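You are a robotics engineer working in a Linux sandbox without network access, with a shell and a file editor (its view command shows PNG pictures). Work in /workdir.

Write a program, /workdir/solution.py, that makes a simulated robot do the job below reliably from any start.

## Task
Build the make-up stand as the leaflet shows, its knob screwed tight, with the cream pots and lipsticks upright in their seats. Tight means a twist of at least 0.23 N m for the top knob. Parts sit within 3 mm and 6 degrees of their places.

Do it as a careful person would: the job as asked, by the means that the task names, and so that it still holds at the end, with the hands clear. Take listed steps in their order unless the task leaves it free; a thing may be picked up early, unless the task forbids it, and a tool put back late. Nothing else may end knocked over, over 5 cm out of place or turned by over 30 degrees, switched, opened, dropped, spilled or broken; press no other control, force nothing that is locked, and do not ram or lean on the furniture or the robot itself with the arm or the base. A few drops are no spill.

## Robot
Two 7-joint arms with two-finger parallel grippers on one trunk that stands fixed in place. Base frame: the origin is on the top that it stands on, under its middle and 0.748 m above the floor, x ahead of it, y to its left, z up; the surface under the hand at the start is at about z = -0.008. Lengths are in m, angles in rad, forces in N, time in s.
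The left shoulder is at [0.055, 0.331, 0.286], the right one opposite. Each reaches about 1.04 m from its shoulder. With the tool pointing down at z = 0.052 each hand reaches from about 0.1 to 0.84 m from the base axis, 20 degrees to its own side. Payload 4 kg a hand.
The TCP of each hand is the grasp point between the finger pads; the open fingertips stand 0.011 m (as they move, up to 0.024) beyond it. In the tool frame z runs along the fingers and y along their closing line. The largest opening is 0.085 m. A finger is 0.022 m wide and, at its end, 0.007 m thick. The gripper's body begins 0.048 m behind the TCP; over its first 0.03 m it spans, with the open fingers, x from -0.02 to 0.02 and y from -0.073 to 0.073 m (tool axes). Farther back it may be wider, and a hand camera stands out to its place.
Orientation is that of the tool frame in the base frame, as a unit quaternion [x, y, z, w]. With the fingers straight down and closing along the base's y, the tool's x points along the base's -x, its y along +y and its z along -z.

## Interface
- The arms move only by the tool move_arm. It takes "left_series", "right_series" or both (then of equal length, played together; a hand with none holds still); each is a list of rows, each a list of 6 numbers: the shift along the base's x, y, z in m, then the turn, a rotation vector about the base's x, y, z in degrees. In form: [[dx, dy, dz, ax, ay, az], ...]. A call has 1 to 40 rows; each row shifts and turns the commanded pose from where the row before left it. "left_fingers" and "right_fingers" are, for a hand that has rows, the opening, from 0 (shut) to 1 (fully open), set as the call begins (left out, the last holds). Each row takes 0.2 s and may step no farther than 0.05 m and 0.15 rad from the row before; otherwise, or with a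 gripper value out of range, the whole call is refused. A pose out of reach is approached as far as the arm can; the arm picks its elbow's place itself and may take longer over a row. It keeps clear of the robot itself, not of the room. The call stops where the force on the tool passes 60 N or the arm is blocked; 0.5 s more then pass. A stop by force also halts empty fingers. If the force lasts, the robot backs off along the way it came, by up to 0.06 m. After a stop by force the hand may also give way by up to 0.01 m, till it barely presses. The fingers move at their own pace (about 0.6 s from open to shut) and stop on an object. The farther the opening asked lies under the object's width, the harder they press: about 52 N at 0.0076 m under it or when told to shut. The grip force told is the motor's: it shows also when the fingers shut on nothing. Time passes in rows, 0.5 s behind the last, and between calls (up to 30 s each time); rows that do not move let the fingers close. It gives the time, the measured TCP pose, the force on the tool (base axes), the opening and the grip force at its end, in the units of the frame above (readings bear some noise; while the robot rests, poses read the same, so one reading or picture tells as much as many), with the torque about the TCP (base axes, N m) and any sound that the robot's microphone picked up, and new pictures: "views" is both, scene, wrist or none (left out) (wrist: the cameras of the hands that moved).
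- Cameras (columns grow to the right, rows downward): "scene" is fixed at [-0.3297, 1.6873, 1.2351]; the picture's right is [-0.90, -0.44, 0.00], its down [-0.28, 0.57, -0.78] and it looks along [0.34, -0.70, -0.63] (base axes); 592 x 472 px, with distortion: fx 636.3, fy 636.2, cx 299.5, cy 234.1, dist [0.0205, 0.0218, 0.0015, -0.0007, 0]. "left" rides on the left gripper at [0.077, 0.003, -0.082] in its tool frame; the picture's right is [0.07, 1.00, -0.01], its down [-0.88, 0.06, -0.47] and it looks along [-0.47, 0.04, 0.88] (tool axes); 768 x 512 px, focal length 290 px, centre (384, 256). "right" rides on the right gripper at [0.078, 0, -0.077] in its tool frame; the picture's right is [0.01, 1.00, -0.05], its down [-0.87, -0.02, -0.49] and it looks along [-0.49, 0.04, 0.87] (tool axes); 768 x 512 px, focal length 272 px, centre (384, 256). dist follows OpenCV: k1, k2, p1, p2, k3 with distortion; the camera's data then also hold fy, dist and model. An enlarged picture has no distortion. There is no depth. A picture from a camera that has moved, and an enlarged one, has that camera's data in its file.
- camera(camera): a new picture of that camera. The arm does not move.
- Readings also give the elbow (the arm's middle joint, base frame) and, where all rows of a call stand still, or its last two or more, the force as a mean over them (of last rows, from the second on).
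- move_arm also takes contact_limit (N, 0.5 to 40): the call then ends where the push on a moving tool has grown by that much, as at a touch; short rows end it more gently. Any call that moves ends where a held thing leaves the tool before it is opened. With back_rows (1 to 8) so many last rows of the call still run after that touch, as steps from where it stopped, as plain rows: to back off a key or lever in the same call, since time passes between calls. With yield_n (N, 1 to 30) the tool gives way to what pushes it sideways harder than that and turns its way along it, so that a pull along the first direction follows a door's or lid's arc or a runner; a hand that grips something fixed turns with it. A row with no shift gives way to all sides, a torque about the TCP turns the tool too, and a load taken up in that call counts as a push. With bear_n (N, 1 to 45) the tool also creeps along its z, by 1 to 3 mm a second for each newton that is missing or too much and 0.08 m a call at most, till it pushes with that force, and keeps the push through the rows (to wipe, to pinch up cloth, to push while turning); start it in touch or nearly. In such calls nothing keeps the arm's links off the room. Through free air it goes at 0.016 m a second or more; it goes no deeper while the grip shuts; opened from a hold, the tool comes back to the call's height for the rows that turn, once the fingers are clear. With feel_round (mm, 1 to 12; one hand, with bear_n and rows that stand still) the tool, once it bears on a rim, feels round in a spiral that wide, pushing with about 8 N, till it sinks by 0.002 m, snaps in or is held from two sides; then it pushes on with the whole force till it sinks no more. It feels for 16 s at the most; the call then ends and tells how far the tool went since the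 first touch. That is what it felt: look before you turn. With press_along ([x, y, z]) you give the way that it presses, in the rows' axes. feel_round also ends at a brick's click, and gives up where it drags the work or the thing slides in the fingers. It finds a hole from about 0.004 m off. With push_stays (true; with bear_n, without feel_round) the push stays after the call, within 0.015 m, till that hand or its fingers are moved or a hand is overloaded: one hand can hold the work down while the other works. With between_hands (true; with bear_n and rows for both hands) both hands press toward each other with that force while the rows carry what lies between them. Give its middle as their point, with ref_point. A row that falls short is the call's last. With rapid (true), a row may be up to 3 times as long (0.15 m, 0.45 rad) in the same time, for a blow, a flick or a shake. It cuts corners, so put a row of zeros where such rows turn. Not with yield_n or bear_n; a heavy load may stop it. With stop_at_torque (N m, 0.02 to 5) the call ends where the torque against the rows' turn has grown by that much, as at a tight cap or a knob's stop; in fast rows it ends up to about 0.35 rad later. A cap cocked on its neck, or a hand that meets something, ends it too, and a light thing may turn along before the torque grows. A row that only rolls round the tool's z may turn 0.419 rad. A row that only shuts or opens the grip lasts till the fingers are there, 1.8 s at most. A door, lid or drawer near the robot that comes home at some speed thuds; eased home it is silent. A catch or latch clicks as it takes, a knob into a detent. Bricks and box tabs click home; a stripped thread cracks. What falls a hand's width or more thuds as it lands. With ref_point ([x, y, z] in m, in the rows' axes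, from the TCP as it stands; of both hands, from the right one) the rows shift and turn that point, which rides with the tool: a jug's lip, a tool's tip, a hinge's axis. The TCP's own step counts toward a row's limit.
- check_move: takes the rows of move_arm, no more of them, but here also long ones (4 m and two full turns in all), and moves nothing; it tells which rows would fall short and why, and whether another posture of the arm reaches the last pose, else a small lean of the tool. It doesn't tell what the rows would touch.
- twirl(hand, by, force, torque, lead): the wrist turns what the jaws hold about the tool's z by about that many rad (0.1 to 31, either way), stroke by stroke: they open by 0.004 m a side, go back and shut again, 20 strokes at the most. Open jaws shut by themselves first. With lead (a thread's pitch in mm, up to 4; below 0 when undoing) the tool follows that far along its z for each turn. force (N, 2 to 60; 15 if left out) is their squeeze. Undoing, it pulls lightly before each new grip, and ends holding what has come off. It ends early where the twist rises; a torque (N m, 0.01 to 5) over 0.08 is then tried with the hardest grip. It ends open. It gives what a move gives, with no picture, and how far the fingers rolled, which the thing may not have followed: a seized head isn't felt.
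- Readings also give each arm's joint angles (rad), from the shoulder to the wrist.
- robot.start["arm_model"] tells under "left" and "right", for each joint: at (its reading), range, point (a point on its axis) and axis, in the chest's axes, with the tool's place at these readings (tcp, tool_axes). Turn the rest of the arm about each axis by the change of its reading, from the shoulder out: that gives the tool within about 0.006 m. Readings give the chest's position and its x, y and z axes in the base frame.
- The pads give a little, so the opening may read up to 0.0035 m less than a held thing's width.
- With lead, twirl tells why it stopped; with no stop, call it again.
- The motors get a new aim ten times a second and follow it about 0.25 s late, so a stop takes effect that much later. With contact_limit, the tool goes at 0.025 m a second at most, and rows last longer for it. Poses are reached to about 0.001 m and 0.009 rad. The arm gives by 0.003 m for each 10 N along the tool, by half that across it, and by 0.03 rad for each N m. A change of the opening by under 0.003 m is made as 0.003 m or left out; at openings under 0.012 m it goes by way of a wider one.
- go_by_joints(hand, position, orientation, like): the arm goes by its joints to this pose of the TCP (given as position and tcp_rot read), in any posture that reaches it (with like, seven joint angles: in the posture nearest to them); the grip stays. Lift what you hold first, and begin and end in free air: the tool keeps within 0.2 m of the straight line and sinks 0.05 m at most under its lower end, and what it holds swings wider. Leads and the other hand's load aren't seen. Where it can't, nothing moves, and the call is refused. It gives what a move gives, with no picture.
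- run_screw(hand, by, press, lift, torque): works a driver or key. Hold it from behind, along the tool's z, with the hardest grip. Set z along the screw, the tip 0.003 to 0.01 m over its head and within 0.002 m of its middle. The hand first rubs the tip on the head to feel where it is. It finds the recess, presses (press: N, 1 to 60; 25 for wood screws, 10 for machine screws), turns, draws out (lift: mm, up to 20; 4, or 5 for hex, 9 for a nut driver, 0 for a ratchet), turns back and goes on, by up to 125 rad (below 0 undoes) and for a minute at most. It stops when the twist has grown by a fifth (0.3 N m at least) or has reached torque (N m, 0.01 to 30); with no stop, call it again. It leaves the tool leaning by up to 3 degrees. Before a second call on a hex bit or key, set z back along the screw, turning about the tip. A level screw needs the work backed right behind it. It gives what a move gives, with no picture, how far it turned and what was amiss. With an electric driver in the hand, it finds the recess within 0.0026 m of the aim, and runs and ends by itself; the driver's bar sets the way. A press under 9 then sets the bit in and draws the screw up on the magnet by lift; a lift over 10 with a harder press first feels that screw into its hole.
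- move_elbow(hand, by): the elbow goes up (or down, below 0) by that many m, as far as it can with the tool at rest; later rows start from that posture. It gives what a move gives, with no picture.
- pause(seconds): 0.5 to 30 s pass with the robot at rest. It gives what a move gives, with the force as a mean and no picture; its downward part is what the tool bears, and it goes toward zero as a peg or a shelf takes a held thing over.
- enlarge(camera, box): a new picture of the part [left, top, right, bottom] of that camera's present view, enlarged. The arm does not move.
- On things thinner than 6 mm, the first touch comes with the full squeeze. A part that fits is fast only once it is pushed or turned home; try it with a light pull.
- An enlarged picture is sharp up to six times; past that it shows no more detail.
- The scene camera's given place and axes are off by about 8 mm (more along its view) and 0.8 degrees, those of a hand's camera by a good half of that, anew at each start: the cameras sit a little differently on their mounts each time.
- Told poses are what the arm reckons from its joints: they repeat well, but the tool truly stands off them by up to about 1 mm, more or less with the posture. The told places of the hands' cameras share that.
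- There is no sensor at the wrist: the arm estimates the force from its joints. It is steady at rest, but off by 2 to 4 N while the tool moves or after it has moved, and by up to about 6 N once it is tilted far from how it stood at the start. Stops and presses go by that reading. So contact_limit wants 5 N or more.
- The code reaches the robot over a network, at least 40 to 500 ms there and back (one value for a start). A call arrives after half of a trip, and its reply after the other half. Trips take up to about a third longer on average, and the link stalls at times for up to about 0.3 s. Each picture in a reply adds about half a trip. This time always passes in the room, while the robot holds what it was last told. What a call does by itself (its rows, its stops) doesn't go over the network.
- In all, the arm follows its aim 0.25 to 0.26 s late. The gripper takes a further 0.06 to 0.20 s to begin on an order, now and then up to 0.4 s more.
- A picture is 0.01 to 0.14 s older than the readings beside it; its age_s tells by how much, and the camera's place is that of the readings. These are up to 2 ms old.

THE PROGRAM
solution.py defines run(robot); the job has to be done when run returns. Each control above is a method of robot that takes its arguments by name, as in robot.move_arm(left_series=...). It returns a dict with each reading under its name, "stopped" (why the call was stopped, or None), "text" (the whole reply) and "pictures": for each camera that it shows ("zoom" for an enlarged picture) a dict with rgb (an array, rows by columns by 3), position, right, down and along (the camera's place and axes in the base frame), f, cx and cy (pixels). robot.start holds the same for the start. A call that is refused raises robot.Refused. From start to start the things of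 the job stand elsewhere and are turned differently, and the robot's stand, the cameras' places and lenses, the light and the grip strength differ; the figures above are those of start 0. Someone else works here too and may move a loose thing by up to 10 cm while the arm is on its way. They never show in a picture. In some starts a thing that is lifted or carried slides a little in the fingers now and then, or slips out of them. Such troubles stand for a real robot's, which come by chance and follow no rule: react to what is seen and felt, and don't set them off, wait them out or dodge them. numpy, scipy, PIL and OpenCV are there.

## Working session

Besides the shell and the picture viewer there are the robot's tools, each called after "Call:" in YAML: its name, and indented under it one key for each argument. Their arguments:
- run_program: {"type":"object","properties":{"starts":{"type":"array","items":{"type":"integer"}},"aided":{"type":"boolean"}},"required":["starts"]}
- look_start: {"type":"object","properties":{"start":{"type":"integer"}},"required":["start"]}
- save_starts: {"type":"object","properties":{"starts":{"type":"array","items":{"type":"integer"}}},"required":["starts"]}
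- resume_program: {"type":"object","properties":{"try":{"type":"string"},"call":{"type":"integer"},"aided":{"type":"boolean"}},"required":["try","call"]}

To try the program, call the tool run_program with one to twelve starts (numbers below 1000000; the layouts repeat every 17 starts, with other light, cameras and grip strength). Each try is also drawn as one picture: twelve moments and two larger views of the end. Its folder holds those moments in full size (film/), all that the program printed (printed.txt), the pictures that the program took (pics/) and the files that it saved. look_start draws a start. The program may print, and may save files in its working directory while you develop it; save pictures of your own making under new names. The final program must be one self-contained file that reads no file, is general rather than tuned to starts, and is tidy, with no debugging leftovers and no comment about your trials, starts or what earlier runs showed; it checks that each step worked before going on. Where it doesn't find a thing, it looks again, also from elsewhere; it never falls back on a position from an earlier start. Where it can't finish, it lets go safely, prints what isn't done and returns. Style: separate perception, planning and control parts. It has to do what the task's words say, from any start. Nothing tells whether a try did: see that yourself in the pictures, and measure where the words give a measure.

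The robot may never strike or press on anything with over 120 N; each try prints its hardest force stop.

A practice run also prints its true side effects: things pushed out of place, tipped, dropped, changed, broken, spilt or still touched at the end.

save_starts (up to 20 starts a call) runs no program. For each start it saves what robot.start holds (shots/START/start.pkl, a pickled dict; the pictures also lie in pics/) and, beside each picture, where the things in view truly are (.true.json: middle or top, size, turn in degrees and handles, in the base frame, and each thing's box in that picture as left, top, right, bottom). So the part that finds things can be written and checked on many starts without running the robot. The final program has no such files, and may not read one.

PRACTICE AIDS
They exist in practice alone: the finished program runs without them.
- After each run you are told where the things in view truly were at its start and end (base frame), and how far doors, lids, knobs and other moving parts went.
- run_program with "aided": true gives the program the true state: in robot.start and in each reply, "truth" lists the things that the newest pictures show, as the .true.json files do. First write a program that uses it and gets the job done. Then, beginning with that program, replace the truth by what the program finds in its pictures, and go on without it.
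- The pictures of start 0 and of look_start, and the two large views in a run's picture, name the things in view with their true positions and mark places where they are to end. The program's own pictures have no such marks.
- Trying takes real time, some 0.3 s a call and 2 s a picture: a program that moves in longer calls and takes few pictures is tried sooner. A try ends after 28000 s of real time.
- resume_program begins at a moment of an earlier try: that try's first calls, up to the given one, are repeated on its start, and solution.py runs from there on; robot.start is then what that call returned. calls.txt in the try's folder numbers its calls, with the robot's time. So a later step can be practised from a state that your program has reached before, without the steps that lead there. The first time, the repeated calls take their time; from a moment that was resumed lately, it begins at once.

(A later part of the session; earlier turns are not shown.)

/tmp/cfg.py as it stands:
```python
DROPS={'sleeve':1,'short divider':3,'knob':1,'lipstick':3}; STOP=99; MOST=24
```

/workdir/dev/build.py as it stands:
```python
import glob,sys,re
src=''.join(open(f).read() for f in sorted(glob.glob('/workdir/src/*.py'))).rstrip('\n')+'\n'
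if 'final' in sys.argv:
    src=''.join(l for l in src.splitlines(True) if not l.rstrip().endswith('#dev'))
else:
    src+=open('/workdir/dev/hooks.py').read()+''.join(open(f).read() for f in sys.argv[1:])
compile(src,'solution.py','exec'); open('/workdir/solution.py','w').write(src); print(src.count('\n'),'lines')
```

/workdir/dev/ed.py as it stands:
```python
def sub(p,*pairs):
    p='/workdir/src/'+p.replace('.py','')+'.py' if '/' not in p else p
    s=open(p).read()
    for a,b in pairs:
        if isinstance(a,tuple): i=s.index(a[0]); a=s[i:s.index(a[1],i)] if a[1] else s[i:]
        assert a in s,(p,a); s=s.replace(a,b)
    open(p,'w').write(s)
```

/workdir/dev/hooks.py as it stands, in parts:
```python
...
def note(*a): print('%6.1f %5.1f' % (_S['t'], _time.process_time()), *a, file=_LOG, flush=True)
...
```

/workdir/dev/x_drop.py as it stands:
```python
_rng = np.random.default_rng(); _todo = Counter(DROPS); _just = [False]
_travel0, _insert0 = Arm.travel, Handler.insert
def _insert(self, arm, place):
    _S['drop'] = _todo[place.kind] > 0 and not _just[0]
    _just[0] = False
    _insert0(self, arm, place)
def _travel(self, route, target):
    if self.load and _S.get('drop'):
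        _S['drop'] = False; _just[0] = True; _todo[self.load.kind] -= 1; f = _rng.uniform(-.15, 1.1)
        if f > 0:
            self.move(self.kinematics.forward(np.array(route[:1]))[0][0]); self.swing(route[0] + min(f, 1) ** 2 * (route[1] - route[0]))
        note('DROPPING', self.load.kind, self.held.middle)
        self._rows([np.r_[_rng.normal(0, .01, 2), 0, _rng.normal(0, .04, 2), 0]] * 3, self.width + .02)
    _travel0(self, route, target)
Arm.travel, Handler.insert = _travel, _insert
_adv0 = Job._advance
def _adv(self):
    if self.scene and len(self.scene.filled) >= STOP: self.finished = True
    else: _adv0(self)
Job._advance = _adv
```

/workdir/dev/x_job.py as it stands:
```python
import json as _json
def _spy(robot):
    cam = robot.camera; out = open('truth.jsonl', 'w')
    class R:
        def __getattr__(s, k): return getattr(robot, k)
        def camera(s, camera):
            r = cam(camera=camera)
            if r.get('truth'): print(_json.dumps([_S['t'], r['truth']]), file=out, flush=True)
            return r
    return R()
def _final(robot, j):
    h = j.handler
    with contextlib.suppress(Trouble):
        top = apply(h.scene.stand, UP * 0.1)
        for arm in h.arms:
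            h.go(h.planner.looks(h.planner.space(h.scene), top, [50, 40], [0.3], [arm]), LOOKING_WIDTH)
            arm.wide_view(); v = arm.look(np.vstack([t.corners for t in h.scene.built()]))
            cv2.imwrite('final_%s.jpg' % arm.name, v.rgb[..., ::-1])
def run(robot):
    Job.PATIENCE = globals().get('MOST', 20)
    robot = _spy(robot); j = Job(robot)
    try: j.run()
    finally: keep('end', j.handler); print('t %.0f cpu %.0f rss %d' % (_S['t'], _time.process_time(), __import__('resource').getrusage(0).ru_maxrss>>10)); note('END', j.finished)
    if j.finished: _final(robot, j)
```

Call:
run_program:
  starts: [19,20,21,22,27,28,29]
  aided: true

```text
start 19: the program crashed; ended at 4 s after 6 calls; force stops 0; side effects: none; picture: runs/029_start19/film.png
truly, at the start (base frame, m): stand foot middle [0.227, 0.114, 0.086], turned 70.0 degrees; large tier middle [0.445, 0.51, 0.015], turned -99.0 degrees; small tier middle [0.464, -0.076, 0.015], turned -77.0 degrees; square sleeve middle [0.314, 0.281, 0.039], turned -38.0 degrees; long divider middle [0.213, 0.577, 0.027], turned -3.0 degrees; long divider middle [0.211, 0.54, 0.027], turned -3.0 degrees; long divider middle [0.209, 0.502, 0.027], turned -3.0 degrees; long divider middle [0.207, 0.465, 0.027], turned -3.0 degrees; short divider middle [0.294, -0.039, 0.023], turned -29.0 degrees; short divider middle [0.276, -0.072, 0.023], turned -29.0 degrees; short divider middle [0.258, -0.105, 0.023], turned -29.0 degrees; short divider middle [0.24, -0.138, 0.023], turned -29.0 degrees; cream pot middle [0.303, 0.351, 0.019], turned -108.0 degrees; lipstick middle [0.502, 0.129, 0.037], turned -131.0 degrees; cream pot middle [0.16, 0.398, 0.019], turned 91.0 degrees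; lipstick middle [0.398, 0.178, 0.037], turned 149.0 degrees
truly, at the end (base frame, m): stand foot middle [0.227, 0.114, 0.086], turned 70.0 degrees; large tier middle [0.445, 0.51, 0.015], turned -99.0 degrees; small tier middle [0.464, -0.076, 0.015], turned -77.0 degrees; square sleeve middle [0.314, 0.281, 0.039], turned -38.0 degrees; long divider middle [0.213, 0.577, 0.027], turned -3.0 degrees; long divider middle [0.211, 0.54, 0.027], turned -3.0 degrees; long divider middle [0.209, 0.502, 0.027], turned -3.0 degrees; long divider middle [0.207, 0.465, 0.027], turned -3.0 degrees; short divider middle [0.294, -0.039, 0.023], turned -29.0 degrees; short divider middle [0.276, -0.072, 0.023], turned -29.0 degrees; short divider middle [0.258, -0.105, 0.023], turned -29.0 degrees; short divider middle [0.24, -0.138, 0.023], turned -29.0 degrees; cream pot middle [0.303, 0.351, 0.019], turned -108.0 degrees; lipstick middle [0.502, 0.129, 0.037], turned -131.0 degrees; cream pot middle [0.16, 0.398, 0.019], turned 91.0 degrees; lipstick middle [0.398, 0.178, 0.037], turned 149.0 degrees
t 3 cpu 2 rss 262
Traceback (most recent call last):
  File "solution.py", line 2714, in run
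    try: j.run()
         ~~~~~^^
  File "solution.py", line 2532, in run
    self._advance()
    ~~~~~~~~~~~~~^^
  File "solution.py", line 2735, in _adv
    else: _adv0(self)
          ~~~~~^^^^^^
  File "solution.py", line 2550, in _advance
    handler.explore()
    ~~~~~~~~~~~~~~~^^
  File "solution.py", line 2130, in explore
    self._calibrate(arm, tiers, calibration)
    ~~~~~~~~~~~~~~~^^^^^^^^^^^^^^^^^^^^^^^^^
  File "solution.py", line 2197, in _calibrate
    self.go([option], LOOKING_WIDTH)
    ~~~~~~~^^^^^^^^^^^^^^^^^^^^^^^^^
  File "solution.py", line 2066, in go
    self.rest(other)
    ~~~~~~~~~^^^^^^^
  File "solution.py", line 2095, in rest
    self.go([Option(0, arm, arm.kinematics.forward(arm.rest[None])[0][0], arm.rest)], make_way=False)
    ~~~~~~~^^^^^^^^^^^^^^^^^^^^^^^^^^^^^^^^^^^^^^^^^^^^^^^^^^^^^^^^^^^^^^^^^^^^^^^^^^^^^^^^^^^^^^^^^^
  File "solution.py", line 2071, in go
    arm.travel(route)
    ~~~~~~~~~~^^^^^^^
TypeError: _travel() missing 1 required positional argument: 'target'

start 20: the program crashed; ended at 6 s after 6 calls; force stops 0; side effects: none; picture: runs/029_start20/film.png
truly, at the start (base frame, m): stand foot middle [0.264, 0.111, 0.081], turned -16.0 degrees; large tier middle [0.489, 0.365, 0.008], turned -94.0 degrees; small tier middle [0.453, -0.255, 0.008], turned 160.0 degrees; square sleeve middle [0.25, -0.072, 0.032], turned -90.0 degrees; long divider middle [0.264, 0.36, 0.019], turned 15.0 degrees; long divider middle [0.274, 0.322, 0.019], turned 15.0 degrees; long divider middle [0.284, 0.285, 0.019], turned 15.0 degrees; long divider middle [0.293, 0.247, 0.019], turned 15.0 degrees; short divider middle [0.25, -0.156, 0.015], turned 18.0 degrees; short divider middle [0.253, -0.196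, 0.015], turned 18.0 degrees; short divider middle [0.274, -0.23, 0.015], turned 18.0 degrees; short divider middle [0.286, -0.267, 0.015], turned 18.0 degrees; cream pot middle [0.468, 0.176, 0.012], turned -96.0 degrees; lipstick middle [0.35, -0.036, 0.03], turned -159.0 degrees; cream pot middle [0.154, 0.305, 0.012], turned -91.0 degrees; lipstick middle [0.409, 0.011, 0.03], turned -59.0 degrees
truly, at the end (base frame, m): stand foot middle [0.264, 0.111, 0.081], turned -16.0 degrees; large tier middle [0.489, 0.365, 0.008], turned -94.0 degrees; small tier middle [0.453, -0.255, 0.008], turned 160.0 degrees; square sleeve middle [0.25, -0.072, 0.032], turned -90.0 degrees; long divider middle [0.264, 0.36, 0.019], turned 15.0 degrees; long divider middle [0.274, 0.322, 0.019], turned 15.0 degrees; long divider middle [0.284, 0.285, 0.019], turned 15.0 degrees; long divider middle [0.293, 0.247, 0.019], turned 15.0 degrees; short divider middle [0.25, -0.156, 0.015], turned 18.0 degrees; short divider middle [0.253, -0.196, 0.015], turned 18.0 degrees; short divider middle [0.274, -0.23, 0.015], turned 18.0 degrees; short divider middle [0.286, -0.267, 0.015], turned 18.0 degrees; cream pot middle [0.468, 0.176, 0.012], turned -96.0 degrees; lipstick middle [0.35, -0.036, 0.03], turned -159.0 degrees; cream pot middle [0.154, 0.305, 0.012], turned -91.0 degrees; lipstick middle [0.409, 0.011, 0.03], turned -59.0 degrees
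t 3 cpu 2 rss 262
Traceback (most recent call last):
  File "solution.py", line 2714, in run
    try: j.run()
         ~~~~~^^
  File "solution.py", line 2532, in run
    self._advance()
    ~~~~~~~~~~~~~^^
  File "solution.py", line 2735, in _adv
    else: _adv0(self)
          ~~~~~^^^^^^
  File "solution.py", line 2550, in _advance
    handler.explore()
    ~~~~~~~~~~~~~~~^^
  File "solution.py", line 2130, in explore
    self._calibrate(arm, tiers, calibration)
    ~~~~~~~~~~~~~~~^^^^^^^^^^^^^^^^^^^^^^^^^
  File "solution.py", line 2197, in _calibrate
    self.go([option], LOOKING_WIDTH)
    ~~~~~~~^^^^^^^^^^^^^^^^^^^^^^^^^
  File "solution.py", line 2066, in go
    self.rest(other)
    ~~~~~~~~~^^^^^^^
  File "solution.py", line 2095, in rest
    self.go([Option(0, arm, arm.kinematics.forward(arm.rest[None])[0][0], arm.rest)], make_way=False)
    ~~~~~~~^^^^^^^^^^^^^^^^^^^^^^^^^^^^^^^^^^^^^^^^^^^^^^^^^^^^^^^^^^^^^^^^^^^^^^^^^^^^^^^^^^^^^^^^^^
  File "solution.py", line 2071, in go
    arm.travel(route)
    ~~~~~~~~~~^^^^^^^
TypeError: _travel() missing 1 required positional argument: 'target'

start 21: the program crashed; ended at 4 s after 6 calls; force stops 0; side effects: none; picture: runs/029_start21/film.png
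truly, at the start (base frame, m): stand foot middle [0.311, -0.014, 0.08], turned -73.0 degrees; large tier middle [0.47, 0.3, 0.013], turned -97.0 degrees; small tier middle [0.536, -0.294, 0.013], turned -65.0 degrees; square sleeve middle [0.515, -0.132, 0.035], turned -7.0 degrees; long divider middle [0.38, -0.343, 0.023], turned 159.0 degrees; long divider middle [0.299, 0.284, 0.023], turned -9.0 degrees; long divider middle [0.287, 0.251, 0.023], turned -10.0 degrees; long divider middle [0.305, 0.32, 0.023], turned 171.0 degrees; short divider middle [0.404, -0.276, 0.02], turned -20.0 degrees; short divider middle [0.392, -0.309, 0.02], turned -20.0 degrees; short divider middle [0.289, 0.214, 0.02], turned -8.0 degrees; short divider middle [0.359, -0.373, 0.02], turned -21.0 degrees; cream pot middle [0.18, 0.079, 0.017], turned -48.0 degrees; lipstick middle [0.126, 0.127, 0.033], turned 157.0 degrees; cream pot middle [0.499, -0.067, 0.017], turned -179.0 degrees; lipstick middle [0.229, -0.199, 0.033], turned 141.0 degrees
truly, at the end (base frame, m): stand foot middle [0.311, -0.014, 0.08], turned -73.0 degrees; large tier middle [0.47, 0.3, 0.013], turned -97.0 degrees; small tier middle [0.536, -0.294, 0.013], turned -65.0 degrees; square sleeve middle [0.515, -0.132, 0.035], turned -7.0 degrees; long divider middle [0.38, -0.343, 0.023], turned 159.0 degrees; long divider middle [0.299, 0.284, 0.023], turned -9.0 degrees; long divider middle [0.287, 0.251, 0.023], turned -10.0 degrees; long divider middle [0.305, 0.32, 0.023], turned 171.0 degrees; short divider middle [0.404, -0.276, 0.02], turned -20.0 degrees; short divider middle [0.392, -0.309, 0.02], turned -20.0 degrees; short divider middle [0.289, 0.214, 0.02], turned -8.0 degrees; short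 divider middle [0.359, -0.373, 0.02], turned -21.0 degrees; cream pot middle [0.18, 0.079, 0.017], turned -48.0 degrees; lipstick middle [0.126, 0.127, 0.033], turned 157.0 degrees; cream pot middle [0.499, -0.067, 0.017], turned -179.0 degrees; lipstick middle [0.229, -0.199, 0.033], turned 141.0 degrees
t 3 cpu 3 rss 262
Traceback (most recent call last):
  File "solution.py", line 2714, in run
    try: j.run()
         ~~~~~^^
  File "solution.py", line 2532, in run
    self._advance()
    ~~~~~~~~~~~~~^^
  File "solution.py", line 2735, in _adv
    else: _adv0(self)
          ~~~~~^^^^^^
  File "solution.py", line 2550, in _advance
    handler.explore()
    ~~~~~~~~~~~~~~~^^
  File "solution.py", line 2130, in explore
    self._calibrate(arm, tiers, calibration)
    ~~~~~~~~~~~~~~~^^^^^^^^^^^^^^^^^^^^^^^^^
  File "solution.py", line 2197, in _calibrate
    self.go([option], LOOKING_WIDTH)
    ~~~~~~~^^^^^^^^^^^^^^^^^^^^^^^^^
  File "solution.py", line 2066, in go
    self.rest(other)
    ~~~~~~~~~^^^^^^^
  File "solution.py", line 2095, in rest
    self.go([Option(0, arm, arm.kinematics.forward(arm.rest[None])[0][0], arm.rest)], make_way=False)
    ~~~~~~~^^^^^^^^^^^^^^^^^^^^^^^^^^^^^^^^^^^^^^^^^^^^^^^^^^^^^^^^^^^^^^^^^^^^^^^^^^^^^^^^^^^^^^^^^^
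  File "solution.py", line 2071, in go
    arm.travel(route)
    ~~~~~~~~~~^^^^^^^
TypeError: _travel() missing 1 required positional argument: 'target'

start 22: the program crashed; ended at 4 s after 6 calls; force stops 0; side effects: none; picture: runs/029_start22/film.png
truly, at the start (base frame, m): stand foot middle [0.373, 0.157, 0.076], turned -152.0 degrees; large tier middle [0.477, 0.443, 0.007], turned -76.0 degrees; small tier middle [0.456, -0.109, 0.007], turned 178.0 degrees; square sleeve middle [0.162, -0.147, 0.03], turned 87.0 degrees; long divider middle [0.289, 0.497, 0.018], turned -12.0 degrees; long divider middle [0.313, -0.121, 0.018], turned 1.0 degrees; long divider middle [0.273, 0.426, 0.018], turned -15.0 degrees; long divider middle [0.312, -0.193, 0.018], turned 1.0 degrees; short divider middle [0.313, -0.085, 0.014], turned -1.0 degrees; short divider middle [0.312, -0.157, 0.014], turned 179.0 degrees; short divider middle [0.276, 0.462, 0.014], turned 165.0 degrees; short divider middle [0.259, 0.392, 0.014], turned -15.0 degrees; cream pot middle [0.225, -0.004, 0.011], turned -87.0 degrees; lipstick middle [0.21, -0.05, 0.028], turned 83.0 degrees; cream pot middle [0.194, 0.199, 0.011], turned -106.0 degrees; lipstick middle [0.115, -0.104, 0.028], turned 99.0 degrees
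truly, at the end (base frame, m): stand foot middle [0.373, 0.157, 0.076], turned -152.0 degrees; large tier middle [0.477, 0.443, 0.007], turned -76.0 degrees; small tier middle [0.456, -0.109, 0.007], turned 178.0 degrees; square sleeve middle [0.162, -0.147, 0.03], turned 87.0 degrees; long divider middle [0.289, 0.497, 0.018], turned -12.0 degrees; long divider middle [0.313, -0.121, 0.018], turned 1.0 degrees; long divider middle [0.273, 0.426, 0.018], turned -15.0 degrees; long divider middle [0.312, -0.193, 0.018], turned 1.0 degrees; short divider middle [0.313, -0.085, 0.014], turned -1.0 degrees; short divider middle [0.312, -0.157, 0.014], turned 179.0 degrees; short divider middle [0.276, 0.462, 0.014], turned 165.0 degrees; short divider middle [0.259, 0.392, 0.014], turned -15.0 degrees; cream pot middle [0.225, -0.004, 0.011], turned -87.0 degrees; lipstick middle [0.21, -0.05, 0.028], turned 83.0 degrees; cream pot middle [0.194, 0.199, 0.011], turned -106.0 degrees; lipstick middle [0.115, -0.104, 0.028], turned 99.0 degrees
t 3 cpu 2 rss 262
Traceback (most recent call last):
  File "solution.py", line 2714, in run
    try: j.run()
         ~~~~~^^
  File "solution.py", line 2532, in run
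    self._advance()
    ~~~~~~~~~~~~~^^
  File "solution.py", line 2735, in _adv
    else: _adv0(self)
          ~~~~~^^^^^^
  File "solution.py", line 2550, in _advance
    handler.explore()
    ~~~~~~~~~~~~~~~^^
  File "solution.py", line 2130, in explore
    self._calibrate(arm, tiers, calibration)
    ~~~~~~~~~~~~~~~^^^^^^^^^^^^^^^^^^^^^^^^^
  File "solution.py", line 2197, in _calibrate
    self.go([option], LOOKING_WIDTH)
    ~~~~~~~^^^^^^^^^^^^^^^^^^^^^^^^^
  File "solution.py", line 2066, in go
    self.rest(other)
    ~~~~~~~~~^^^^^^^
  File "solution.py", line 2095, in rest
    self.go([Option(0, arm, arm.kinematics.forward(arm.rest[None])[0][0], arm.rest)], make_way=False)
    ~~~~~~~^^^^^^^^^^^^^^^^^^^^^^^^^^^^^^^^^^^^^^^^^^^^^^^^^^^^^^^^^^^^^^^^^^^^^^^^^^^^^^^^^^^^^^^^^^
  File "solution.py", line 2071, in go
    arm.travel(route)
    ~~~~~~~~~~^^^^^^^
TypeError: _travel() missing 1 required positional argument: 'target'

start 27: the program crashed; ended at 5 s after 6 calls; force stops 0; side effects: none; picture: runs/029_start27/film.png
truly, at the start (base frame, m): stand foot middle [0.292, 0.115, 0.074], turned -75.0 degrees; large tier middle [0.55, 0.442, 0.008], turned -96.0 degrees; small tier middle [0.427, -0.161, 0.008], turned 117.0 degrees; square sleeve middle [0.117, 0.26, 0.03], turned 179.0 degrees; long divider middle [0.378, 0.451, 0.019], turned -6.0 degrees; long divider middle [0.375, 0.416, 0.019], turned -6.0 degrees; long divider middle [0.137, -0.172, 0.019], turned 147.0 degrees; long divider middle [0.156, -0.142, 0.019], turned -33.0 degrees; short divider middle [0.193, -0.084, 0.015], turned -33.0 degrees; short divider middle [0.18, -0.116, 0.015], turned -34.0 degrees; short divider middle [0.367, 0.347, 0.015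], turned -6.0 degrees; short divider middle [0.371, 0.382, 0.015], turned 174.0 degrees; cream pot middle [0.099, 0.141, 0.012], turned 8.0 degrees; lipstick middle [0.443, 0.2, 0.029], turned -1.0 degrees; cream pot middle [0.23, 0.504, 0.012], turned -144.0 degrees; lipstick middle [0.455, 0.101, 0.029], turned 25.0 degrees
truly, at the end (base frame, m): stand foot middle [0.292, 0.115, 0.074], turned -75.0 degrees; large tier middle [0.55, 0.442, 0.008], turned -96.0 degrees; small tier middle [0.427, -0.161, 0.008], turned 117.0 degrees; square sleeve middle [0.117, 0.26, 0.03], turned 179.0 degrees; long divider middle [0.378, 0.451, 0.019], turned -6.0 degrees; long divider middle [0.375, 0.416, 0.019], turned -6.0 degrees; long divider middle [0.137, -0.172, 0.019], turned 147.0 degrees; long divider middle [0.156, -0.142, 0.019], turned -33.0 degrees; short divider middle [0.193, -0.084, 0.015], turned -33.0 degrees; short divider middle [0.18, -0.116, 0.015], turned -34.0 degrees; short divider middle [0.367, 0.347, 0.015], turned -6.0 degrees; short divider middle [0.371, 0.382, 0.015], turned 174.0 degrees; cream pot middle [0.099, 0.141, 0.012], turned 8.0 degrees; lipstick middle [0.443, 0.2, 0.029], turned -1.0 degrees; cream pot middle [0.23, 0.504, 0.012], turned -144.0 degrees; lipstick middle [0.455, 0.101, 0.029], turned 25.0 degrees
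t 4 cpu 3 rss 260
Traceback (most recent call last):
  File "solution.py", line 2714, in run
    try: j.run()
         ~~~~~^^
  File "solution.py", line 2532, in run
    self._advance()
    ~~~~~~~~~~~~~^^
  File "solution.py", line 2735, in _adv
    else: _adv0(self)
          ~~~~~^^^^^^
  File "solution.py", line 2550, in _advance
    handler.explore()
    ~~~~~~~~~~~~~~~^^
  File "solution.py", line 2130, in explore
    self._calibrate(arm, tiers, calibration)
    ~~~~~~~~~~~~~~~^^^^^^^^^^^^^^^^^^^^^^^^^
  File "solution.py", line 2197, in _calibrate
    self.go([option], LOOKING_WIDTH)
    ~~~~~~~^^^^^^^^^^^^^^^^^^^^^^^^^
  File "solution.py", line 2066, in go
    self.rest(other)
    ~~~~~~~~~^^^^^^^
  File "solution.py", line 2095, in rest
    self.go([Option(0, arm, arm.kinematics.forward(arm.rest[None])[0][0], arm.rest)], make_way=False)
    ~~~~~~~^^^^^^^^^^^^^^^^^^^^^^^^^^^^^^^^^^^^^^^^^^^^^^^^^^^^^^^^^^^^^^^^^^^^^^^^^^^^^^^^^^^^^^^^^^
  File "solution.py", line 2071, in go
    arm.travel(route)
    ~~~~~~~~~~^^^^^^^
TypeError: _travel() missing 1 required positional argument: 'target'

start 28: the program crashed; ended at 4 s after 6 calls; force stops 0; side effects: none; picture: runs/029_start28/film.png
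truly, at the start (base frame, m): stand foot middle [0.289, -0.036, 0.073], turned -117.0 degrees; large tier middle [0.476, 0.206, 0.007], turned -91.0 degrees; small tier middle [0.547, -0.404, 0.007], turned 80.0 degrees; square sleeve middle [0.324, -0.163, 0.029], turned 176.0 degrees; long divider middle [0.272, -0.342, 0.017], turned -5.0 degrees; long divider middle [0.281, -0.308, 0.017], turned 177.0 degrees; long divider middle [0.311, 0.194, 0.017], turned -5.0 degrees; long divider middle [0.325, 0.263, 0.017], turned -3.0 degrees; short divider middle [0.281, -0.238, 0.014], turned -5.0 degrees; short divider middle [0.278, -0.273, 0.014], turned -5.0 degrees; short divider middle [0.314, 0.228, 0.014], turned 175.0 degrees; short divider middle [0.308, 0.159, 0.014], turned -5.0 degrees; cream pot middle [0.099, 0.131, 0.011], turned 155.0 degrees; lipstick middle [0.387, -0.159, 0.027], turned -124.0 degrees; cream pot middle [0.424, 0.058, 0.011], turned -46.0 degrees; lipstick middle [0.356, -0.289, 0.027], turned -143.0 degrees
truly, at the end (base frame, m): stand foot middle [0.289, -0.036, 0.073], turned -117.0 degrees; large tier middle [0.476, 0.206, 0.007], turned -91.0 degrees; small tier middle [0.547, -0.404, 0.007], turned 80.0 degrees; square sleeve middle [0.324, -0.163, 0.029], turned 176.0 degrees; long divider middle [0.272, -0.342, 0.017], turned -5.0 degrees; long divider middle [0.281, -0.308, 0.017], turned 177.0 degrees; long divider middle [0.311, 0.194, 0.017], turned -5.0 degrees; long divider middle [0.325, 0.263, 0.017], turned -3.0 degrees; short divider middle [0.281, -0.238, 0.014], turned -5.0 degrees; short divider middle [0.278, -0.273, 0.014], turned -5.0 degrees; short divider middle [0.314, 0.228, 0.014], turned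 175.0 degrees; short divider middle [0.308, 0.159, 0.014], turned -5.0 degrees; cream pot middle [0.099, 0.131, 0.011], turned 155.0 degrees; lipstick middle [0.387, -0.159, 0.027], turned -124.0 degrees; cream pot middle [0.424, 0.058, 0.011], turned -46.0 degrees; lipstick middle [0.356, -0.289, 0.027], turned -143.0 degrees
t 3 cpu 2 rss 262
Traceback (most recent call last):
  File "solution.py", line 2714, in run
    try: j.run()
         ~~~~~^^
  File "solution.py", line 2532, in run
    self._advance()
    ~~~~~~~~~~~~~^^
  File "solution.py", line 2735, in _adv
    else: _adv0(self)
          ~~~~~^^^^^^
  File "solution.py", line 2550, in _advance
    handler.explore()
    ~~~~~~~~~~~~~~~^^
  File "solution.py", line 2130, in explore
    self._calibrate(arm, tiers, calibration)
    ~~~~~~~~~~~~~~~^^^^^^^^^^^^^^^^^^^^^^^^^
  File "solution.py", line 2197, in _calibrate
    self.go([option], LOOKING_WIDTH)
    ~~~~~~~^^^^^^^^^^^^^^^^^^^^^^^^^
  File "solution.py", line 2066, in go
    self.rest(other)
    ~~~~~~~~~^^^^^^^
  File "solution.py", line 2095, in rest
    self.go([Option(0, arm, arm.kinematics.forward(arm.rest[None])[0][0], arm.rest)], make_way=False)
    ~~~~~~~^^^^^^^^^^^^^^^^^^^^^^^^^^^^^^^^^^^^^^^^^^^^^^^^^^^^^^^^^^^^^^^^^^^^^^^^^^^^^^^^^^^^^^^^^^
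  File "solution.py", line 2071, in go
    arm.travel(route)
    ~~~~~~~~~~^^^^^^^
TypeError: _travel() missing 1 required positional argument: 'target'

start 29: the program crashed; ended at 4 s after 6 calls; force stops 0; side effects: none; picture: runs/029_start29/film.png
truly, at the start (base frame, m): stand foot middle [0.24, -0.009, 0.087], turned 99.0 degrees; large tier middle [0.525, 0.292, 0.016], turned -88.0 degrees; small tier middle [0.454, -0.286, 0.016], turned -120.0 degrees; square sleeve middle [0.371, -0.075, 0.039], turned 123.0 degrees; long divider middle [0.282, 0.324, 0.027], turned 18.0 degrees; long divider middle [0.294, 0.288, 0.027], turned 18.0 degrees; long divider middle [0.306, 0.252, 0.027], turned 18.0 degrees; long divider middle [0.325, 0.22, 0.027], turned 19.0 degrees; short divider middle [0.264, -0.199, 0.023], turned 26.0 degrees; short divider middle [0.28, -0.233, 0.023], turned 26.0 degrees; short divider middle [0.297, -0.267, 0.023], turned 26.0 degrees; short divider middle [0.324, -0.296, 0.023], turned 25.0 degrees; cream pot middle [0.497, 0.021, 0.02], turned 124.0 degrees; lipstick middle [0.129, -0.185, 0.038], turned 34.0 degrees; cream pot middle [0.214, 0.417, 0.02], turned -114.0 degrees; lipstick middle [0.169, -0.302, 0.038], turned -135.0 degrees
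truly, at the end (base frame, m): stand foot middle [0.24, -0.009, 0.087], turned 99.0 degrees; large tier middle [0.525, 0.292, 0.016], turned -88.0 degrees; small tier middle [0.454, -0.286, 0.016], turned -120.0 degrees; square sleeve middle [0.371, -0.075, 0.039], turned 123.0 degrees; long divider middle [0.282, 0.324, 0.027], turned 18.0 degrees; long divider middle [0.294, 0.288, 0.027], turned 18.0 degrees; long divider middle [0.306, 0.252, 0.027], turned 18.0 degrees; long divider middle [0.325, 0.22, 0.027], turned 19.0 degrees; short divider middle [0.264, -0.199, 0.023], turned 26.0 degrees; short divider middle [0.28, -0.233, 0.023], turned 26.0 degrees; short divider middle [0.297, -0.267, 0.023], turned 26.0 degrees; short divider middle [0.324, -0.296, 0.023], turned 25.0 degrees; cream pot middle [0.497, 0.021, 0.02], turned 124.0 degrees; lipstick middle [0.129, -0.185, 0.038], turned 34.0 degrees; cream pot middle [0.214, 0.417, 0.02], turned -114.0 degrees; lipstick middle [0.169, -0.302, 0.038], turned -135.0 degrees
t 3 cpu 2 rss 262
Traceback (most recent call last):
  File "solution.py", line 2714, in run
    try: j.run()
         ~~~~~^^
  File "solution.py", line 2532, in run
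    self._advance()
    ~~~~~~~~~~~~~^^
  File "solution.py", line 2735, in _adv
    else: _adv0(self)
          ~~~~~^^^^^^
  File "solution.py", line 2550, in _advance
    handler.explore()
    ~~~~~~~~~~~~~~~^^
  File "solution.py", line 2130, in explore
    self._calibrate(arm, tiers, calibration)
    ~~~~~~~~~~~~~~~^^^^^^^^^^^^^^^^^^^^^^^^^
  File "solution.py", line 2197, in _calibrate
    self.go([option], LOOKING_WIDTH)
    ~~~~~~~^^^^^^^^^^^^^^^^^^^^^^^^^
  File "solution.py", line 2066, in go
    self.rest(other)
    ~~~~~~~~~^^^^^^^
  File "solution.py", line 2095, in rest
    self.go([Option(0, arm, arm.kinematics.forward(arm.rest[None])[0][0], arm.rest)], make_way=False)
    ~~~~~~~^^^^^^^^^^^^^^^^^^^^^^^^^^^^^^^^^^^^^^^^^^^^^^^^^^^^^^^^^^^^^^^^^^^^^^^^^^^^^^^^^^^^^^^^^^
  File "solution.py", line 2071, in go
    arm.travel(route)
    ~~~~~~~~~~^^^^^^^
TypeError: _travel() missing 1 required positional argument: 'target'
```

```bash
cd /workdir && sed -i 's/def _travel(self, route, target)/def _travel(self, route)/; s/_travel0(self, route, target)/_travel0(self, route)/' dev/x_drop.py && cat > dev/tmp.py <<'E'
from ed import sub
sub('/workdir/dev/x_job.py',("    try: j.run()\n","    try: j.run()\n    except Exception as e: note('CRASH', __import__('traceback').format_exc()); print('CRASH', repr(e)[:100])\n"))
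sub('/workdir/dev/build.py',("compile(src,","""import symtable,builtins
top=symtable.symtable(src,'s','exec'); known={s.get_name() for s in top.get_symbols() if s.is_assigned() or s.is_imported() or s.is_namespace()}|set(dir(builtins))
def walk(t):
    for s in t.get_symbols():
        if s.is_global() and s.get_name() not in known: print('UNDEFINED',s.get_name(),'in',t.get_name())
    for c in t.get_children(): walk(c)
walk(top)
compile(src,"""))
E
cd dev && python tmp.py && cd .. && python dev/build.py /tmp/cfg.py dev/x_job.py dev/x_drop.py
```

```text
2737 lines
```

Call:
run_program:
  starts: [19,20,21,22,27,28]
  aided: true

```text
start 19: the program ran to its end; ended at 1338 s after 909 calls; force stops 0; side effects: none; picture: runs/030_start19/film.png
truly, at the start (base frame, m): stand foot middle [0.227, 0.114, 0.086], turned 70.0 degrees; large tier middle [0.445, 0.51, 0.015], turned -99.0 degrees; small tier middle [0.464, -0.076, 0.015], turned -77.0 degrees; square sleeve middle [0.314, 0.281, 0.039], turned -38.0 degrees; long divider middle [0.213, 0.577, 0.027], turned -3.0 degrees; long divider middle [0.211, 0.54, 0.027], turned -3.0 degrees; long divider middle [0.209, 0.502, 0.027], turned -3.0 degrees; long divider middle [0.207, 0.465, 0.027], turned -3.0 degrees; short divider middle [0.294, -0.039, 0.023], turned -29.0 degrees; short divider middle [0.276, -0.072, 0.023], turned -29.0 degrees; short divider middle [0.258, -0.105, 0.023], turned -29.0 degrees; short divider middle [0.24, -0.138, 0.023], turned -29.0 degrees; cream pot middle [0.303, 0.351, 0.019], turned -108.0 degrees; lipstick middle [0.502, 0.129, 0.037], turned -131.0 degrees; cream pot middle [0.16, 0.398, 0.019], turned 91.0 degrees; lipstick middle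 [0.398, 0.178, 0.037], turned 149.0 degrees
truly, at the end (base frame, m): stand foot middle [0.28, 0.12, 0.086], turned 91.0 degrees; large tier middle [0.28, 0.121, 0.034], turned -179.0 degrees; small tier middle [0.281, 0.121, 0.143], turned 1.0 degrees; square sleeve middle [0.281, 0.121, 0.089], turned -179.0 degrees; long divider middle [0.281, 0.064, 0.044], turned -89.0 degrees; long divider middle [0.279, 0.178, 0.044], turned 91.0 degrees; long divider middle [0.222, 0.12, 0.044], turned -179.0 degrees; long divider middle [0.338, 0.122, 0.044], turned 1.0 degrees; short divider middle [0.326, 0.122, 0.149], turned 1.0 degrees; short divider middle [0.3, -0.102, 0.011], turned -28.0 degrees; short divider middle [0.256, -0.107, 0.023], turned -28.0 degrees; short divider middle [0.281, 0.077, 0.149], turned 90.0 degrees; cream pot middle [0.237, 0.078, 0.042], turned 77.0 degrees; lipstick middle [0.502, 0.129, 0.037], turned -131.0 degrees; cream pot middle [0.323, 0.078, 0.042], turned 45.0 degrees; lipstick middle [0.398, 0.178, 0.037], turned 149.0 degrees
Trying again: the long divider slipped out of the fingers.
Trying again: the sleeve slipped out of the fingers.
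Trying again: the sleeve slipped out of the fingers.
Trying again: the short divider slipped out of the fingers.
Trying again: the short divider slipped out of the fingers.
Not done: 2 x short divider, 1 x knob, 4 x lipstick, tightening the knob
t 1338 cpu 191 rss 392

start 20: the program ran to its end; ended at 2013 s after 1067 calls; force stops 1, the hardest at 67 N; side effects: none; picture: runs/030_start20/film.png
truly, at the start (base frame, m): stand foot middle [0.264, 0.111, 0.081], turned -16.0 degrees; large tier middle [0.489, 0.365, 0.008], turned -94.0 degrees; small tier middle [0.453, -0.255, 0.008], turned 160.0 degrees; square sleeve middle [0.25, -0.072, 0.032], turned -90.0 degrees; long divider middle [0.264, 0.36, 0.019], turned 15.0 degrees; long divider middle [0.274, 0.322, 0.019], turned 15.0 degrees; long divider middle [0.284, 0.285, 0.019], turned 15.0 degrees; long divider middle [0.293, 0.247, 0.019], turned 15.0 degrees; short divider middle [0.25, -0.156, 0.015], turned 18.0 degrees; short divider middle [0.253, -0.196, 0.015], turned 18.0 degrees; short divider middle [0.274, -0.23, 0.015], turned 18.0 degrees; short divider middle [0.286, -0.267, 0.015], turned 18.0 degrees; cream pot middle [0.468, 0.176, 0.012], turned -96.0 degrees; lipstick middle [0.35, -0.036, 0.03], turned -159.0 degrees; cream pot middle [0.154, 0.305, 0.012], turned -91.0 degrees; lipstick middle [0.409, 0.011, 0.03], turned -59.0 degrees
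truly, at the end (base frame, m): stand foot middle [0.261, 0.06, 0.081], turned -45.0 degrees; large tier middle [0.261, 0.06, 0.027], turned 134.0 degrees; small tier middle [0.261, 0.06, 0.14], turned -135.0 degrees; square sleeve middle [0.261, 0.06, 0.084], turned 45.0 degrees; long divider middle [0.304, 0.101, 0.038], turned 44.0 degrees; long divider middle [0.219, 0.018, 0.038], turned -136.0 degrees; long divider middle [0.303, 0.017, 0.038], turned -46.0 degrees; long divider middle [0.22, 0.103, 0.038], turned -46.0 degrees; short divider middle [0.4, -0.18, 0.01], turned 180.0 degrees; short divider middle [0.229, 0.093, 0.146], turned 135.0 degrees; short divider middle [0.294, 0.027, 0.146], turned -45.0 degrees; short divider middle [0.294, 0.093, 0.146], turned 45.0 degrees; cream pot middle [0.199, 0.061, 0.036], turned -67.0 degrees; lipstick middle [0.35, -0.036, 0.03], turned -159.0 degrees; cream pot middle [0.323, 0.06, 0.036], turned -94.0 degrees; lipstick middle [0.409, 0.011, 0.03], turned -59.0 degrees
Trying again: the long divider slipped out of the fingers.
Trying again: the right arm did not get where it was sent: stopped in row 14 (right hand): the force on the tool passed its limit at 67 N (the readings are from after the stop); the commanded pose is now the measured one.
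Trying again: the sleeve slipped out of the fingers.
Trying again: the right arm did not get where it was sent: out of reach.
Trying again: the right arm did not get where it was sent: out of reach.
Trying again: the short divider slipped out of the fingers.
Trying again: the short divider slipped out of the fingers.
Trying again: a short divider is no longer where it was.
Trying again: the short divider slipped out of the fingers.
Trying again: no arm can get to where it is needed.
Trying again: no arm can get to where it is needed.
Trying again: the short divider slipped out of the fingers.
Not done: 1 x short divider, 1 x knob, 4 x lipstick, tightening the knob
t 2013 cpu 181 rss 376

start 21: the program ran to its end; ended at 667 s after 486 calls; force stops 0; side effects: none; picture: runs/030_start21/film.png
truly, at the start (base frame, m): stand foot middle [0.311, -0.014, 0.08], turned -73.0 degrees; large tier middle [0.47, 0.3, 0.013], turned -97.0 degrees; small tier middle [0.536, -0.294, 0.013], turned -65.0 degrees; square sleeve middle [0.515, -0.132, 0.035], turned -7.0 degrees; long divider middle [0.38, -0.343, 0.023], turned 159.0 degrees; long divider middle [0.299, 0.284, 0.023], turned -9.0 degrees; long divider middle [0.287, 0.251, 0.023], turned -10.0 degrees; long divider middle [0.305, 0.32, 0.023], turned 171.0 degrees; short divider middle [0.404, -0.276, 0.02], turned -20.0 degrees; short divider middle [0.392, -0.309, 0.02], turned -20.0 degrees; short divider middle [0.289, 0.214, 0.02], turned -8.0 degrees; short divider middle [0.359, -0.373, 0.02], turned -21.0 degrees; cream pot middle [0.18, 0.079, 0.017], turned -48.0 degrees; lipstick middle [0.126, 0.127, 0.033], turned 157.0 degrees; cream pot middle [0.499, -0.067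, 0.017], turned -179.0 degrees; lipstick middle [0.229, -0.199, 0.033], turned 141.0 degrees
truly, at the end (base frame, m): stand foot middle [0.312, -0.015, 0.08], turned -72.0 degrees; large tier middle [0.313, -0.015, 0.03], turned -162.0 degrees; small tier middle [0.342, -0.029, 0.131], turned 37.0 degrees; square sleeve middle [0.312, -0.015, 0.082], turned -72.0 degrees; long divider middle [0.296, 0.036, 0.04], turned -72.0 degrees; long divider middle [0.33, -0.067, 0.04], turned -71.0 degrees; long divider middle [0.261, -0.032, 0.04], turned -162.0 degrees; long divider middle [0.365, 0.002, 0.04], turned -162.0 degrees; short divider middle [0.404, -0.276, 0.02], turned -20.0 degrees; short divider middle [0.392, -0.31, 0.02], turned -20.0 degrees; short divider middle [0.289, 0.214, 0.02], turned -8.0 degrees; short divider middle [0.359, -0.373, 0.02], turned -21.0 degrees; cream pot middle [0.262, 0.01, 0.038], turned -45.0 degrees; lipstick middle [0.126, 0.127, 0.033], turned 157.0 degrees; cream pot middle [0.339, 0.037, 0.038], turned 139.0 degrees; lipstick middle [0.229, -0.199, 0.033], turned 141.0 degrees
Trying again: the sleeve slipped out of the fingers.
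Trying again: the small tier slipped out of the fingers.
Trying again: the stand is not to be seen.
Trying again: the stand is not to be seen.
Trying again: the stand is not to be seen.
Trying again: the stand is not to be seen.
Trying again: the stand is not to be seen.
Trying again: the stand is not to be seen.
Trying again: the stand is not to be seen.
Not done: 1 x small tier, 4 x short divider, 1 x knob, 4 x lipstick, tightening the knob
t 667 cpu 94 rss 356

start 22: the program ran to its end; ended at 1808 s after 1132 calls; force stops 0; side effects: none; picture: runs/030_start22/film.png
truly, at the start (base frame, m): stand foot middle [0.373, 0.157, 0.076], turned -152.0 degrees; large tier middle [0.477, 0.443, 0.007], turned -76.0 degrees; small tier middle [0.456, -0.109, 0.007], turned 178.0 degrees; square sleeve middle [0.162, -0.147, 0.03], turned 87.0 degrees; long divider middle [0.289, 0.497, 0.018], turned -12.0 degrees; long divider middle [0.313, -0.121, 0.018], turned 1.0 degrees; long divider middle [0.273, 0.426, 0.018], turned -15.0 degrees; long divider middle [0.312, -0.193, 0.018], turned 1.0 degrees; short divider middle [0.313, -0.085, 0.014], turned -1.0 degrees; short divider middle [0.312, -0.157, 0.014], turned 179.0 degrees; short divider middle [0.276, 0.462, 0.014], turned 165.0 degrees; short divider middle [0.259, 0.392, 0.014], turned -15.0 degrees; cream pot middle [0.225, -0.004, 0.011], turned -87.0 degrees; lipstick middle [0.21, -0.05, 0.028], turned 83.0 degrees; cream pot middle [0.194, 0.199, 0.011], turned -106.0 degrees; lipstick middle [0.115, -0.104, 0.028], turned 99.0 degrees
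truly, at the end (base frame, m): stand foot middle [0.373, 0.157, 0.076], turned -152.0 degrees; large tier middle [0.477, 0.443, 0.007], turned -76.0 degrees; small tier middle [0.456, -0.109, 0.007], turned 178.0 degrees; square sleeve middle [0.162, -0.147, 0.03], turned 87.0 degrees; long divider middle [0.289, 0.497, 0.018], turned -12.0 degrees; long divider middle [0.313, -0.121, 0.018], turned 1.0 degrees; long divider middle [0.273, 0.426, 0.018], turned -15.0 degrees; long divider middle [0.312, -0.193, 0.018], turned 1.0 degrees; short divider middle [0.313, -0.085, 0.014], turned -1.0 degrees; short divider middle [0.312, -0.157, 0.014], turned 179.0 degrees; short divider middle [0.276, 0.462, 0.014], turned 165.0 degrees; short divider middle [0.259, 0.392, 0.014], turned -15.0 degrees; cream pot middle [0.225, -0.004, 0.011], turned -87.0 degrees; lipstick middle [0.21, -0.05, 0.028], turned 83.0 degrees; cream pot middle [0.194, 0.199, 0.011], turned -106.0 degrees; lipstick middle [0.115, -0.104, 0.028], turned 99.0 degrees
Trying again: the views of the left camera do not agree.
Trying again: the views of the left camera do not agree.
Trying again: the views of the left camera do not agree.
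Trying again: the views of the left camera do not agree.
Trying again: the views of the left camera do not agree.
Trying again: the views of the left camera do not agree.
Trying again: the views of the left camera do not agree.
Trying again: the views of the left camera do not agree.
Not done: 1 x foot, 1 x large tier, 4 x long divider, 4 x pot, 1 x sleeve, 1 x small tier, 4 x short divider, 1 x knob, 4 x lipstick, tightening the knob
t 1808 cpu 225 rss 651

start 27: the program ran to its end; ended at 3650 s after 1488 calls; force stops 0; side effects: mu knob was dropped, not set down; picture: runs/030_start27/film.png
truly, at the start (base frame, m): stand foot middle [0.292, 0.115, 0.074], turned -75.0 degrees; large tier middle [0.55, 0.442, 0.008], turned -96.0 degrees; small tier middle [0.427, -0.161, 0.008], turned 117.0 degrees; square sleeve middle [0.117, 0.26, 0.03], turned 179.0 degrees; long divider middle [0.378, 0.451, 0.019], turned -6.0 degrees; long divider middle [0.375, 0.416, 0.019], turned -6.0 degrees; long divider middle [0.137, -0.172, 0.019], turned 147.0 degrees; long divider middle [0.156, -0.142, 0.019], turned -33.0 degrees; short divider middle [0.193, -0.084, 0.015], turned -33.0 degrees; short divider middle [0.18, -0.116, 0.015], turned -34.0 degrees; short divider middle [0.367, 0.347, 0.015], turned -6.0 degrees; short divider middle [0.371, 0.382, 0.015], turned 174.0 degrees; cream pot middle [0.099, 0.141, 0.012], turned 8.0 degrees; lipstick middle [0.443, 0.2, 0.029], turned -1.0 degrees; cream pot middle [0.23, 0.504, 0.012], turned -144.0 degrees; lipstick middle [0.455, 0.101, 0.029], turned 25.0 degrees
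truly, at the end (base frame, m): stand foot middle [0.296, 0.115, 0.074], turned -75.0 degrees; large tier middle [0.297, 0.115, 0.026], turned -165.0 degrees; small tier middle [0.297, 0.115, 0.127], turned -165.0 degrees; square sleeve middle [0.297, 0.115, 0.076], turned 15.0 degrees; long divider middle [0.349, 0.128, 0.035], turned 15.0 degrees; long divider middle [0.284, 0.166, 0.035], turned -75.0 degrees; long divider middle [0.31, 0.062, 0.035], turned 105.0 degrees; long divider middle [0.245, 0.101, 0.035], turned 15.0 degrees; short divider middle [0.286, 0.154, 0.133], turned -75.0 degrees; short divider middle [0.257, 0.103, 0.133], turned -165.0 degrees; short divider middle [0.337, 0.125, 0.133], turned -165.0 degrees; short divider middle [0.308, 0.075, 0.133], turned 105.0 degrees; cream pot middle [0.249, 0.143, 0.033], turned -18.0 degrees; lipstick middle [0.443, 0.2, 0.029], turned -1.0 degrees; cream pot middle [0.345, 0.086, 0.033], turned -156.0 degrees; lipstick middle [0.455, 0.101, 0.029], turned 25.0 degrees
Trying again: the long divider slipped out of the fingers.
Trying again: the sleeve slipped out of the fingers.
Trying again: the short divider slipped out of the fingers.
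Trying again: a short divider is no longer where it was.
Trying again: the short divider slipped out of the fingers.
Trying again: the short divider slipped out of the fingers.
Trying again: the left arm did not get where it was sent: out of reach.
Trying again: the short divider does not go into its place.
Trying again: the knob slipped out of the fingers.
Trying again: a knob is nowhere to be seen.
Trying again: the knob is no longer where it was.
Trying again: a knob is nowhere to be seen.
Trying again: no hand has room to move the knob.
Trying again: no hand has room to move the knob.
Trying again: no hand has room to move the knob.
Not done: 1 x knob, 4 x lipstick, tightening the knob
t 3650 cpu 1592 rss 643

start 28: the program ran to its end; ended at 1646 s after 1165 calls; force stops 0; side effects: none; picture: runs/030_start28/film.png
truly, at the start (base frame, m): stand foot middle [0.289, -0.036, 0.073], turned -117.0 degrees; large tier middle [0.476, 0.206, 0.007], turned -91.0 degrees; small tier middle [0.547, -0.404, 0.007], turned 80.0 degrees; square sleeve middle [0.324, -0.163, 0.029], turned 176.0 degrees; long divider middle [0.272, -0.342, 0.017], turned -5.0 degrees; long divider middle [0.281, -0.308, 0.017], turned 177.0 degrees; long divider middle [0.311, 0.194, 0.017], turned -5.0 degrees; long divider middle [0.325, 0.263, 0.017], turned -3.0 degrees; short divider middle [0.281, -0.238, 0.014], turned -5.0 degrees; short divider middle [0.278, -0.273, 0.014], turned -5.0 degrees; short divider middle [0.314, 0.228, 0.014], turned 175.0 degrees; short divider middle [0.308, 0.159, 0.014], turned -5.0 degrees; cream pot middle [0.099, 0.131, 0.011], turned 155.0 degrees; lipstick middle [0.387, -0.159, 0.027], turned -124.0 degrees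; cream pot middle [0.424, 0.058, 0.011], turned -46.0 degrees; lipstick middle [0.356, -0.289, 0.027], turned -143.0 degrees
truly, at the end (base frame, m): large tier middle [0.289, -0.037, 0.024], turned -119.0 degrees; small tier middle [0.289, -0.036, 0.126], turned 152.0 degrees; square sleeve middle [0.289, -0.036, 0.075], turned 61.0 degrees; long divider middle [0.335, -0.063, 0.034], turned -29.0 degrees; long divider middle [0.242, -0.011, 0.034], turned -29.0 degrees; long divider middle [0.263, -0.084, 0.034], turned -118.0 degrees; long divider middle [0.315, 0.01, 0.034], turned 61.0 degrees; short divider middle [0.252, -0.017, 0.131], turned -28.0 degrees; short divider middle [0.325, -0.055, 0.131], turned 152.0 degrees; short divider middle [0.308, 0.0, 0.131], turned -118.0 degrees; short divider middle [0.269, -0.073, 0.131], turned -118.0 degrees; cream pot middle [0.305, -0.092, 0.032], turned 53.0 degrees; lipstick middle [0.275, 0.007, 0.15], turned -118.0 degrees; cream pot middle [0.273, 0.017, 0.032], turned -112.0 degrees; lipstick middle [0.246, -0.05, 0.15], turned -128.0 degrees; cream pot middle [0.343, -0.022, 0.032], turned 105.0 degrees
Trying again: the sleeve slipped out of the fingers.
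Trying again: the large tier is not where it was.
Trying again: the short divider slipped out of the fingers.
Trying again: the short divider slipped out of the fingers.
Trying again: the short divider slipped out of the fingers.
Trying again: the knob slipped out of the fingers.
Trying again: the lipstick slipped out of the fingers.
Trying again: the lipstick slipped out of the fingers.
Trying again: the lipstick slipped out of the fingers.
t 1634 cpu 159 rss 372
```

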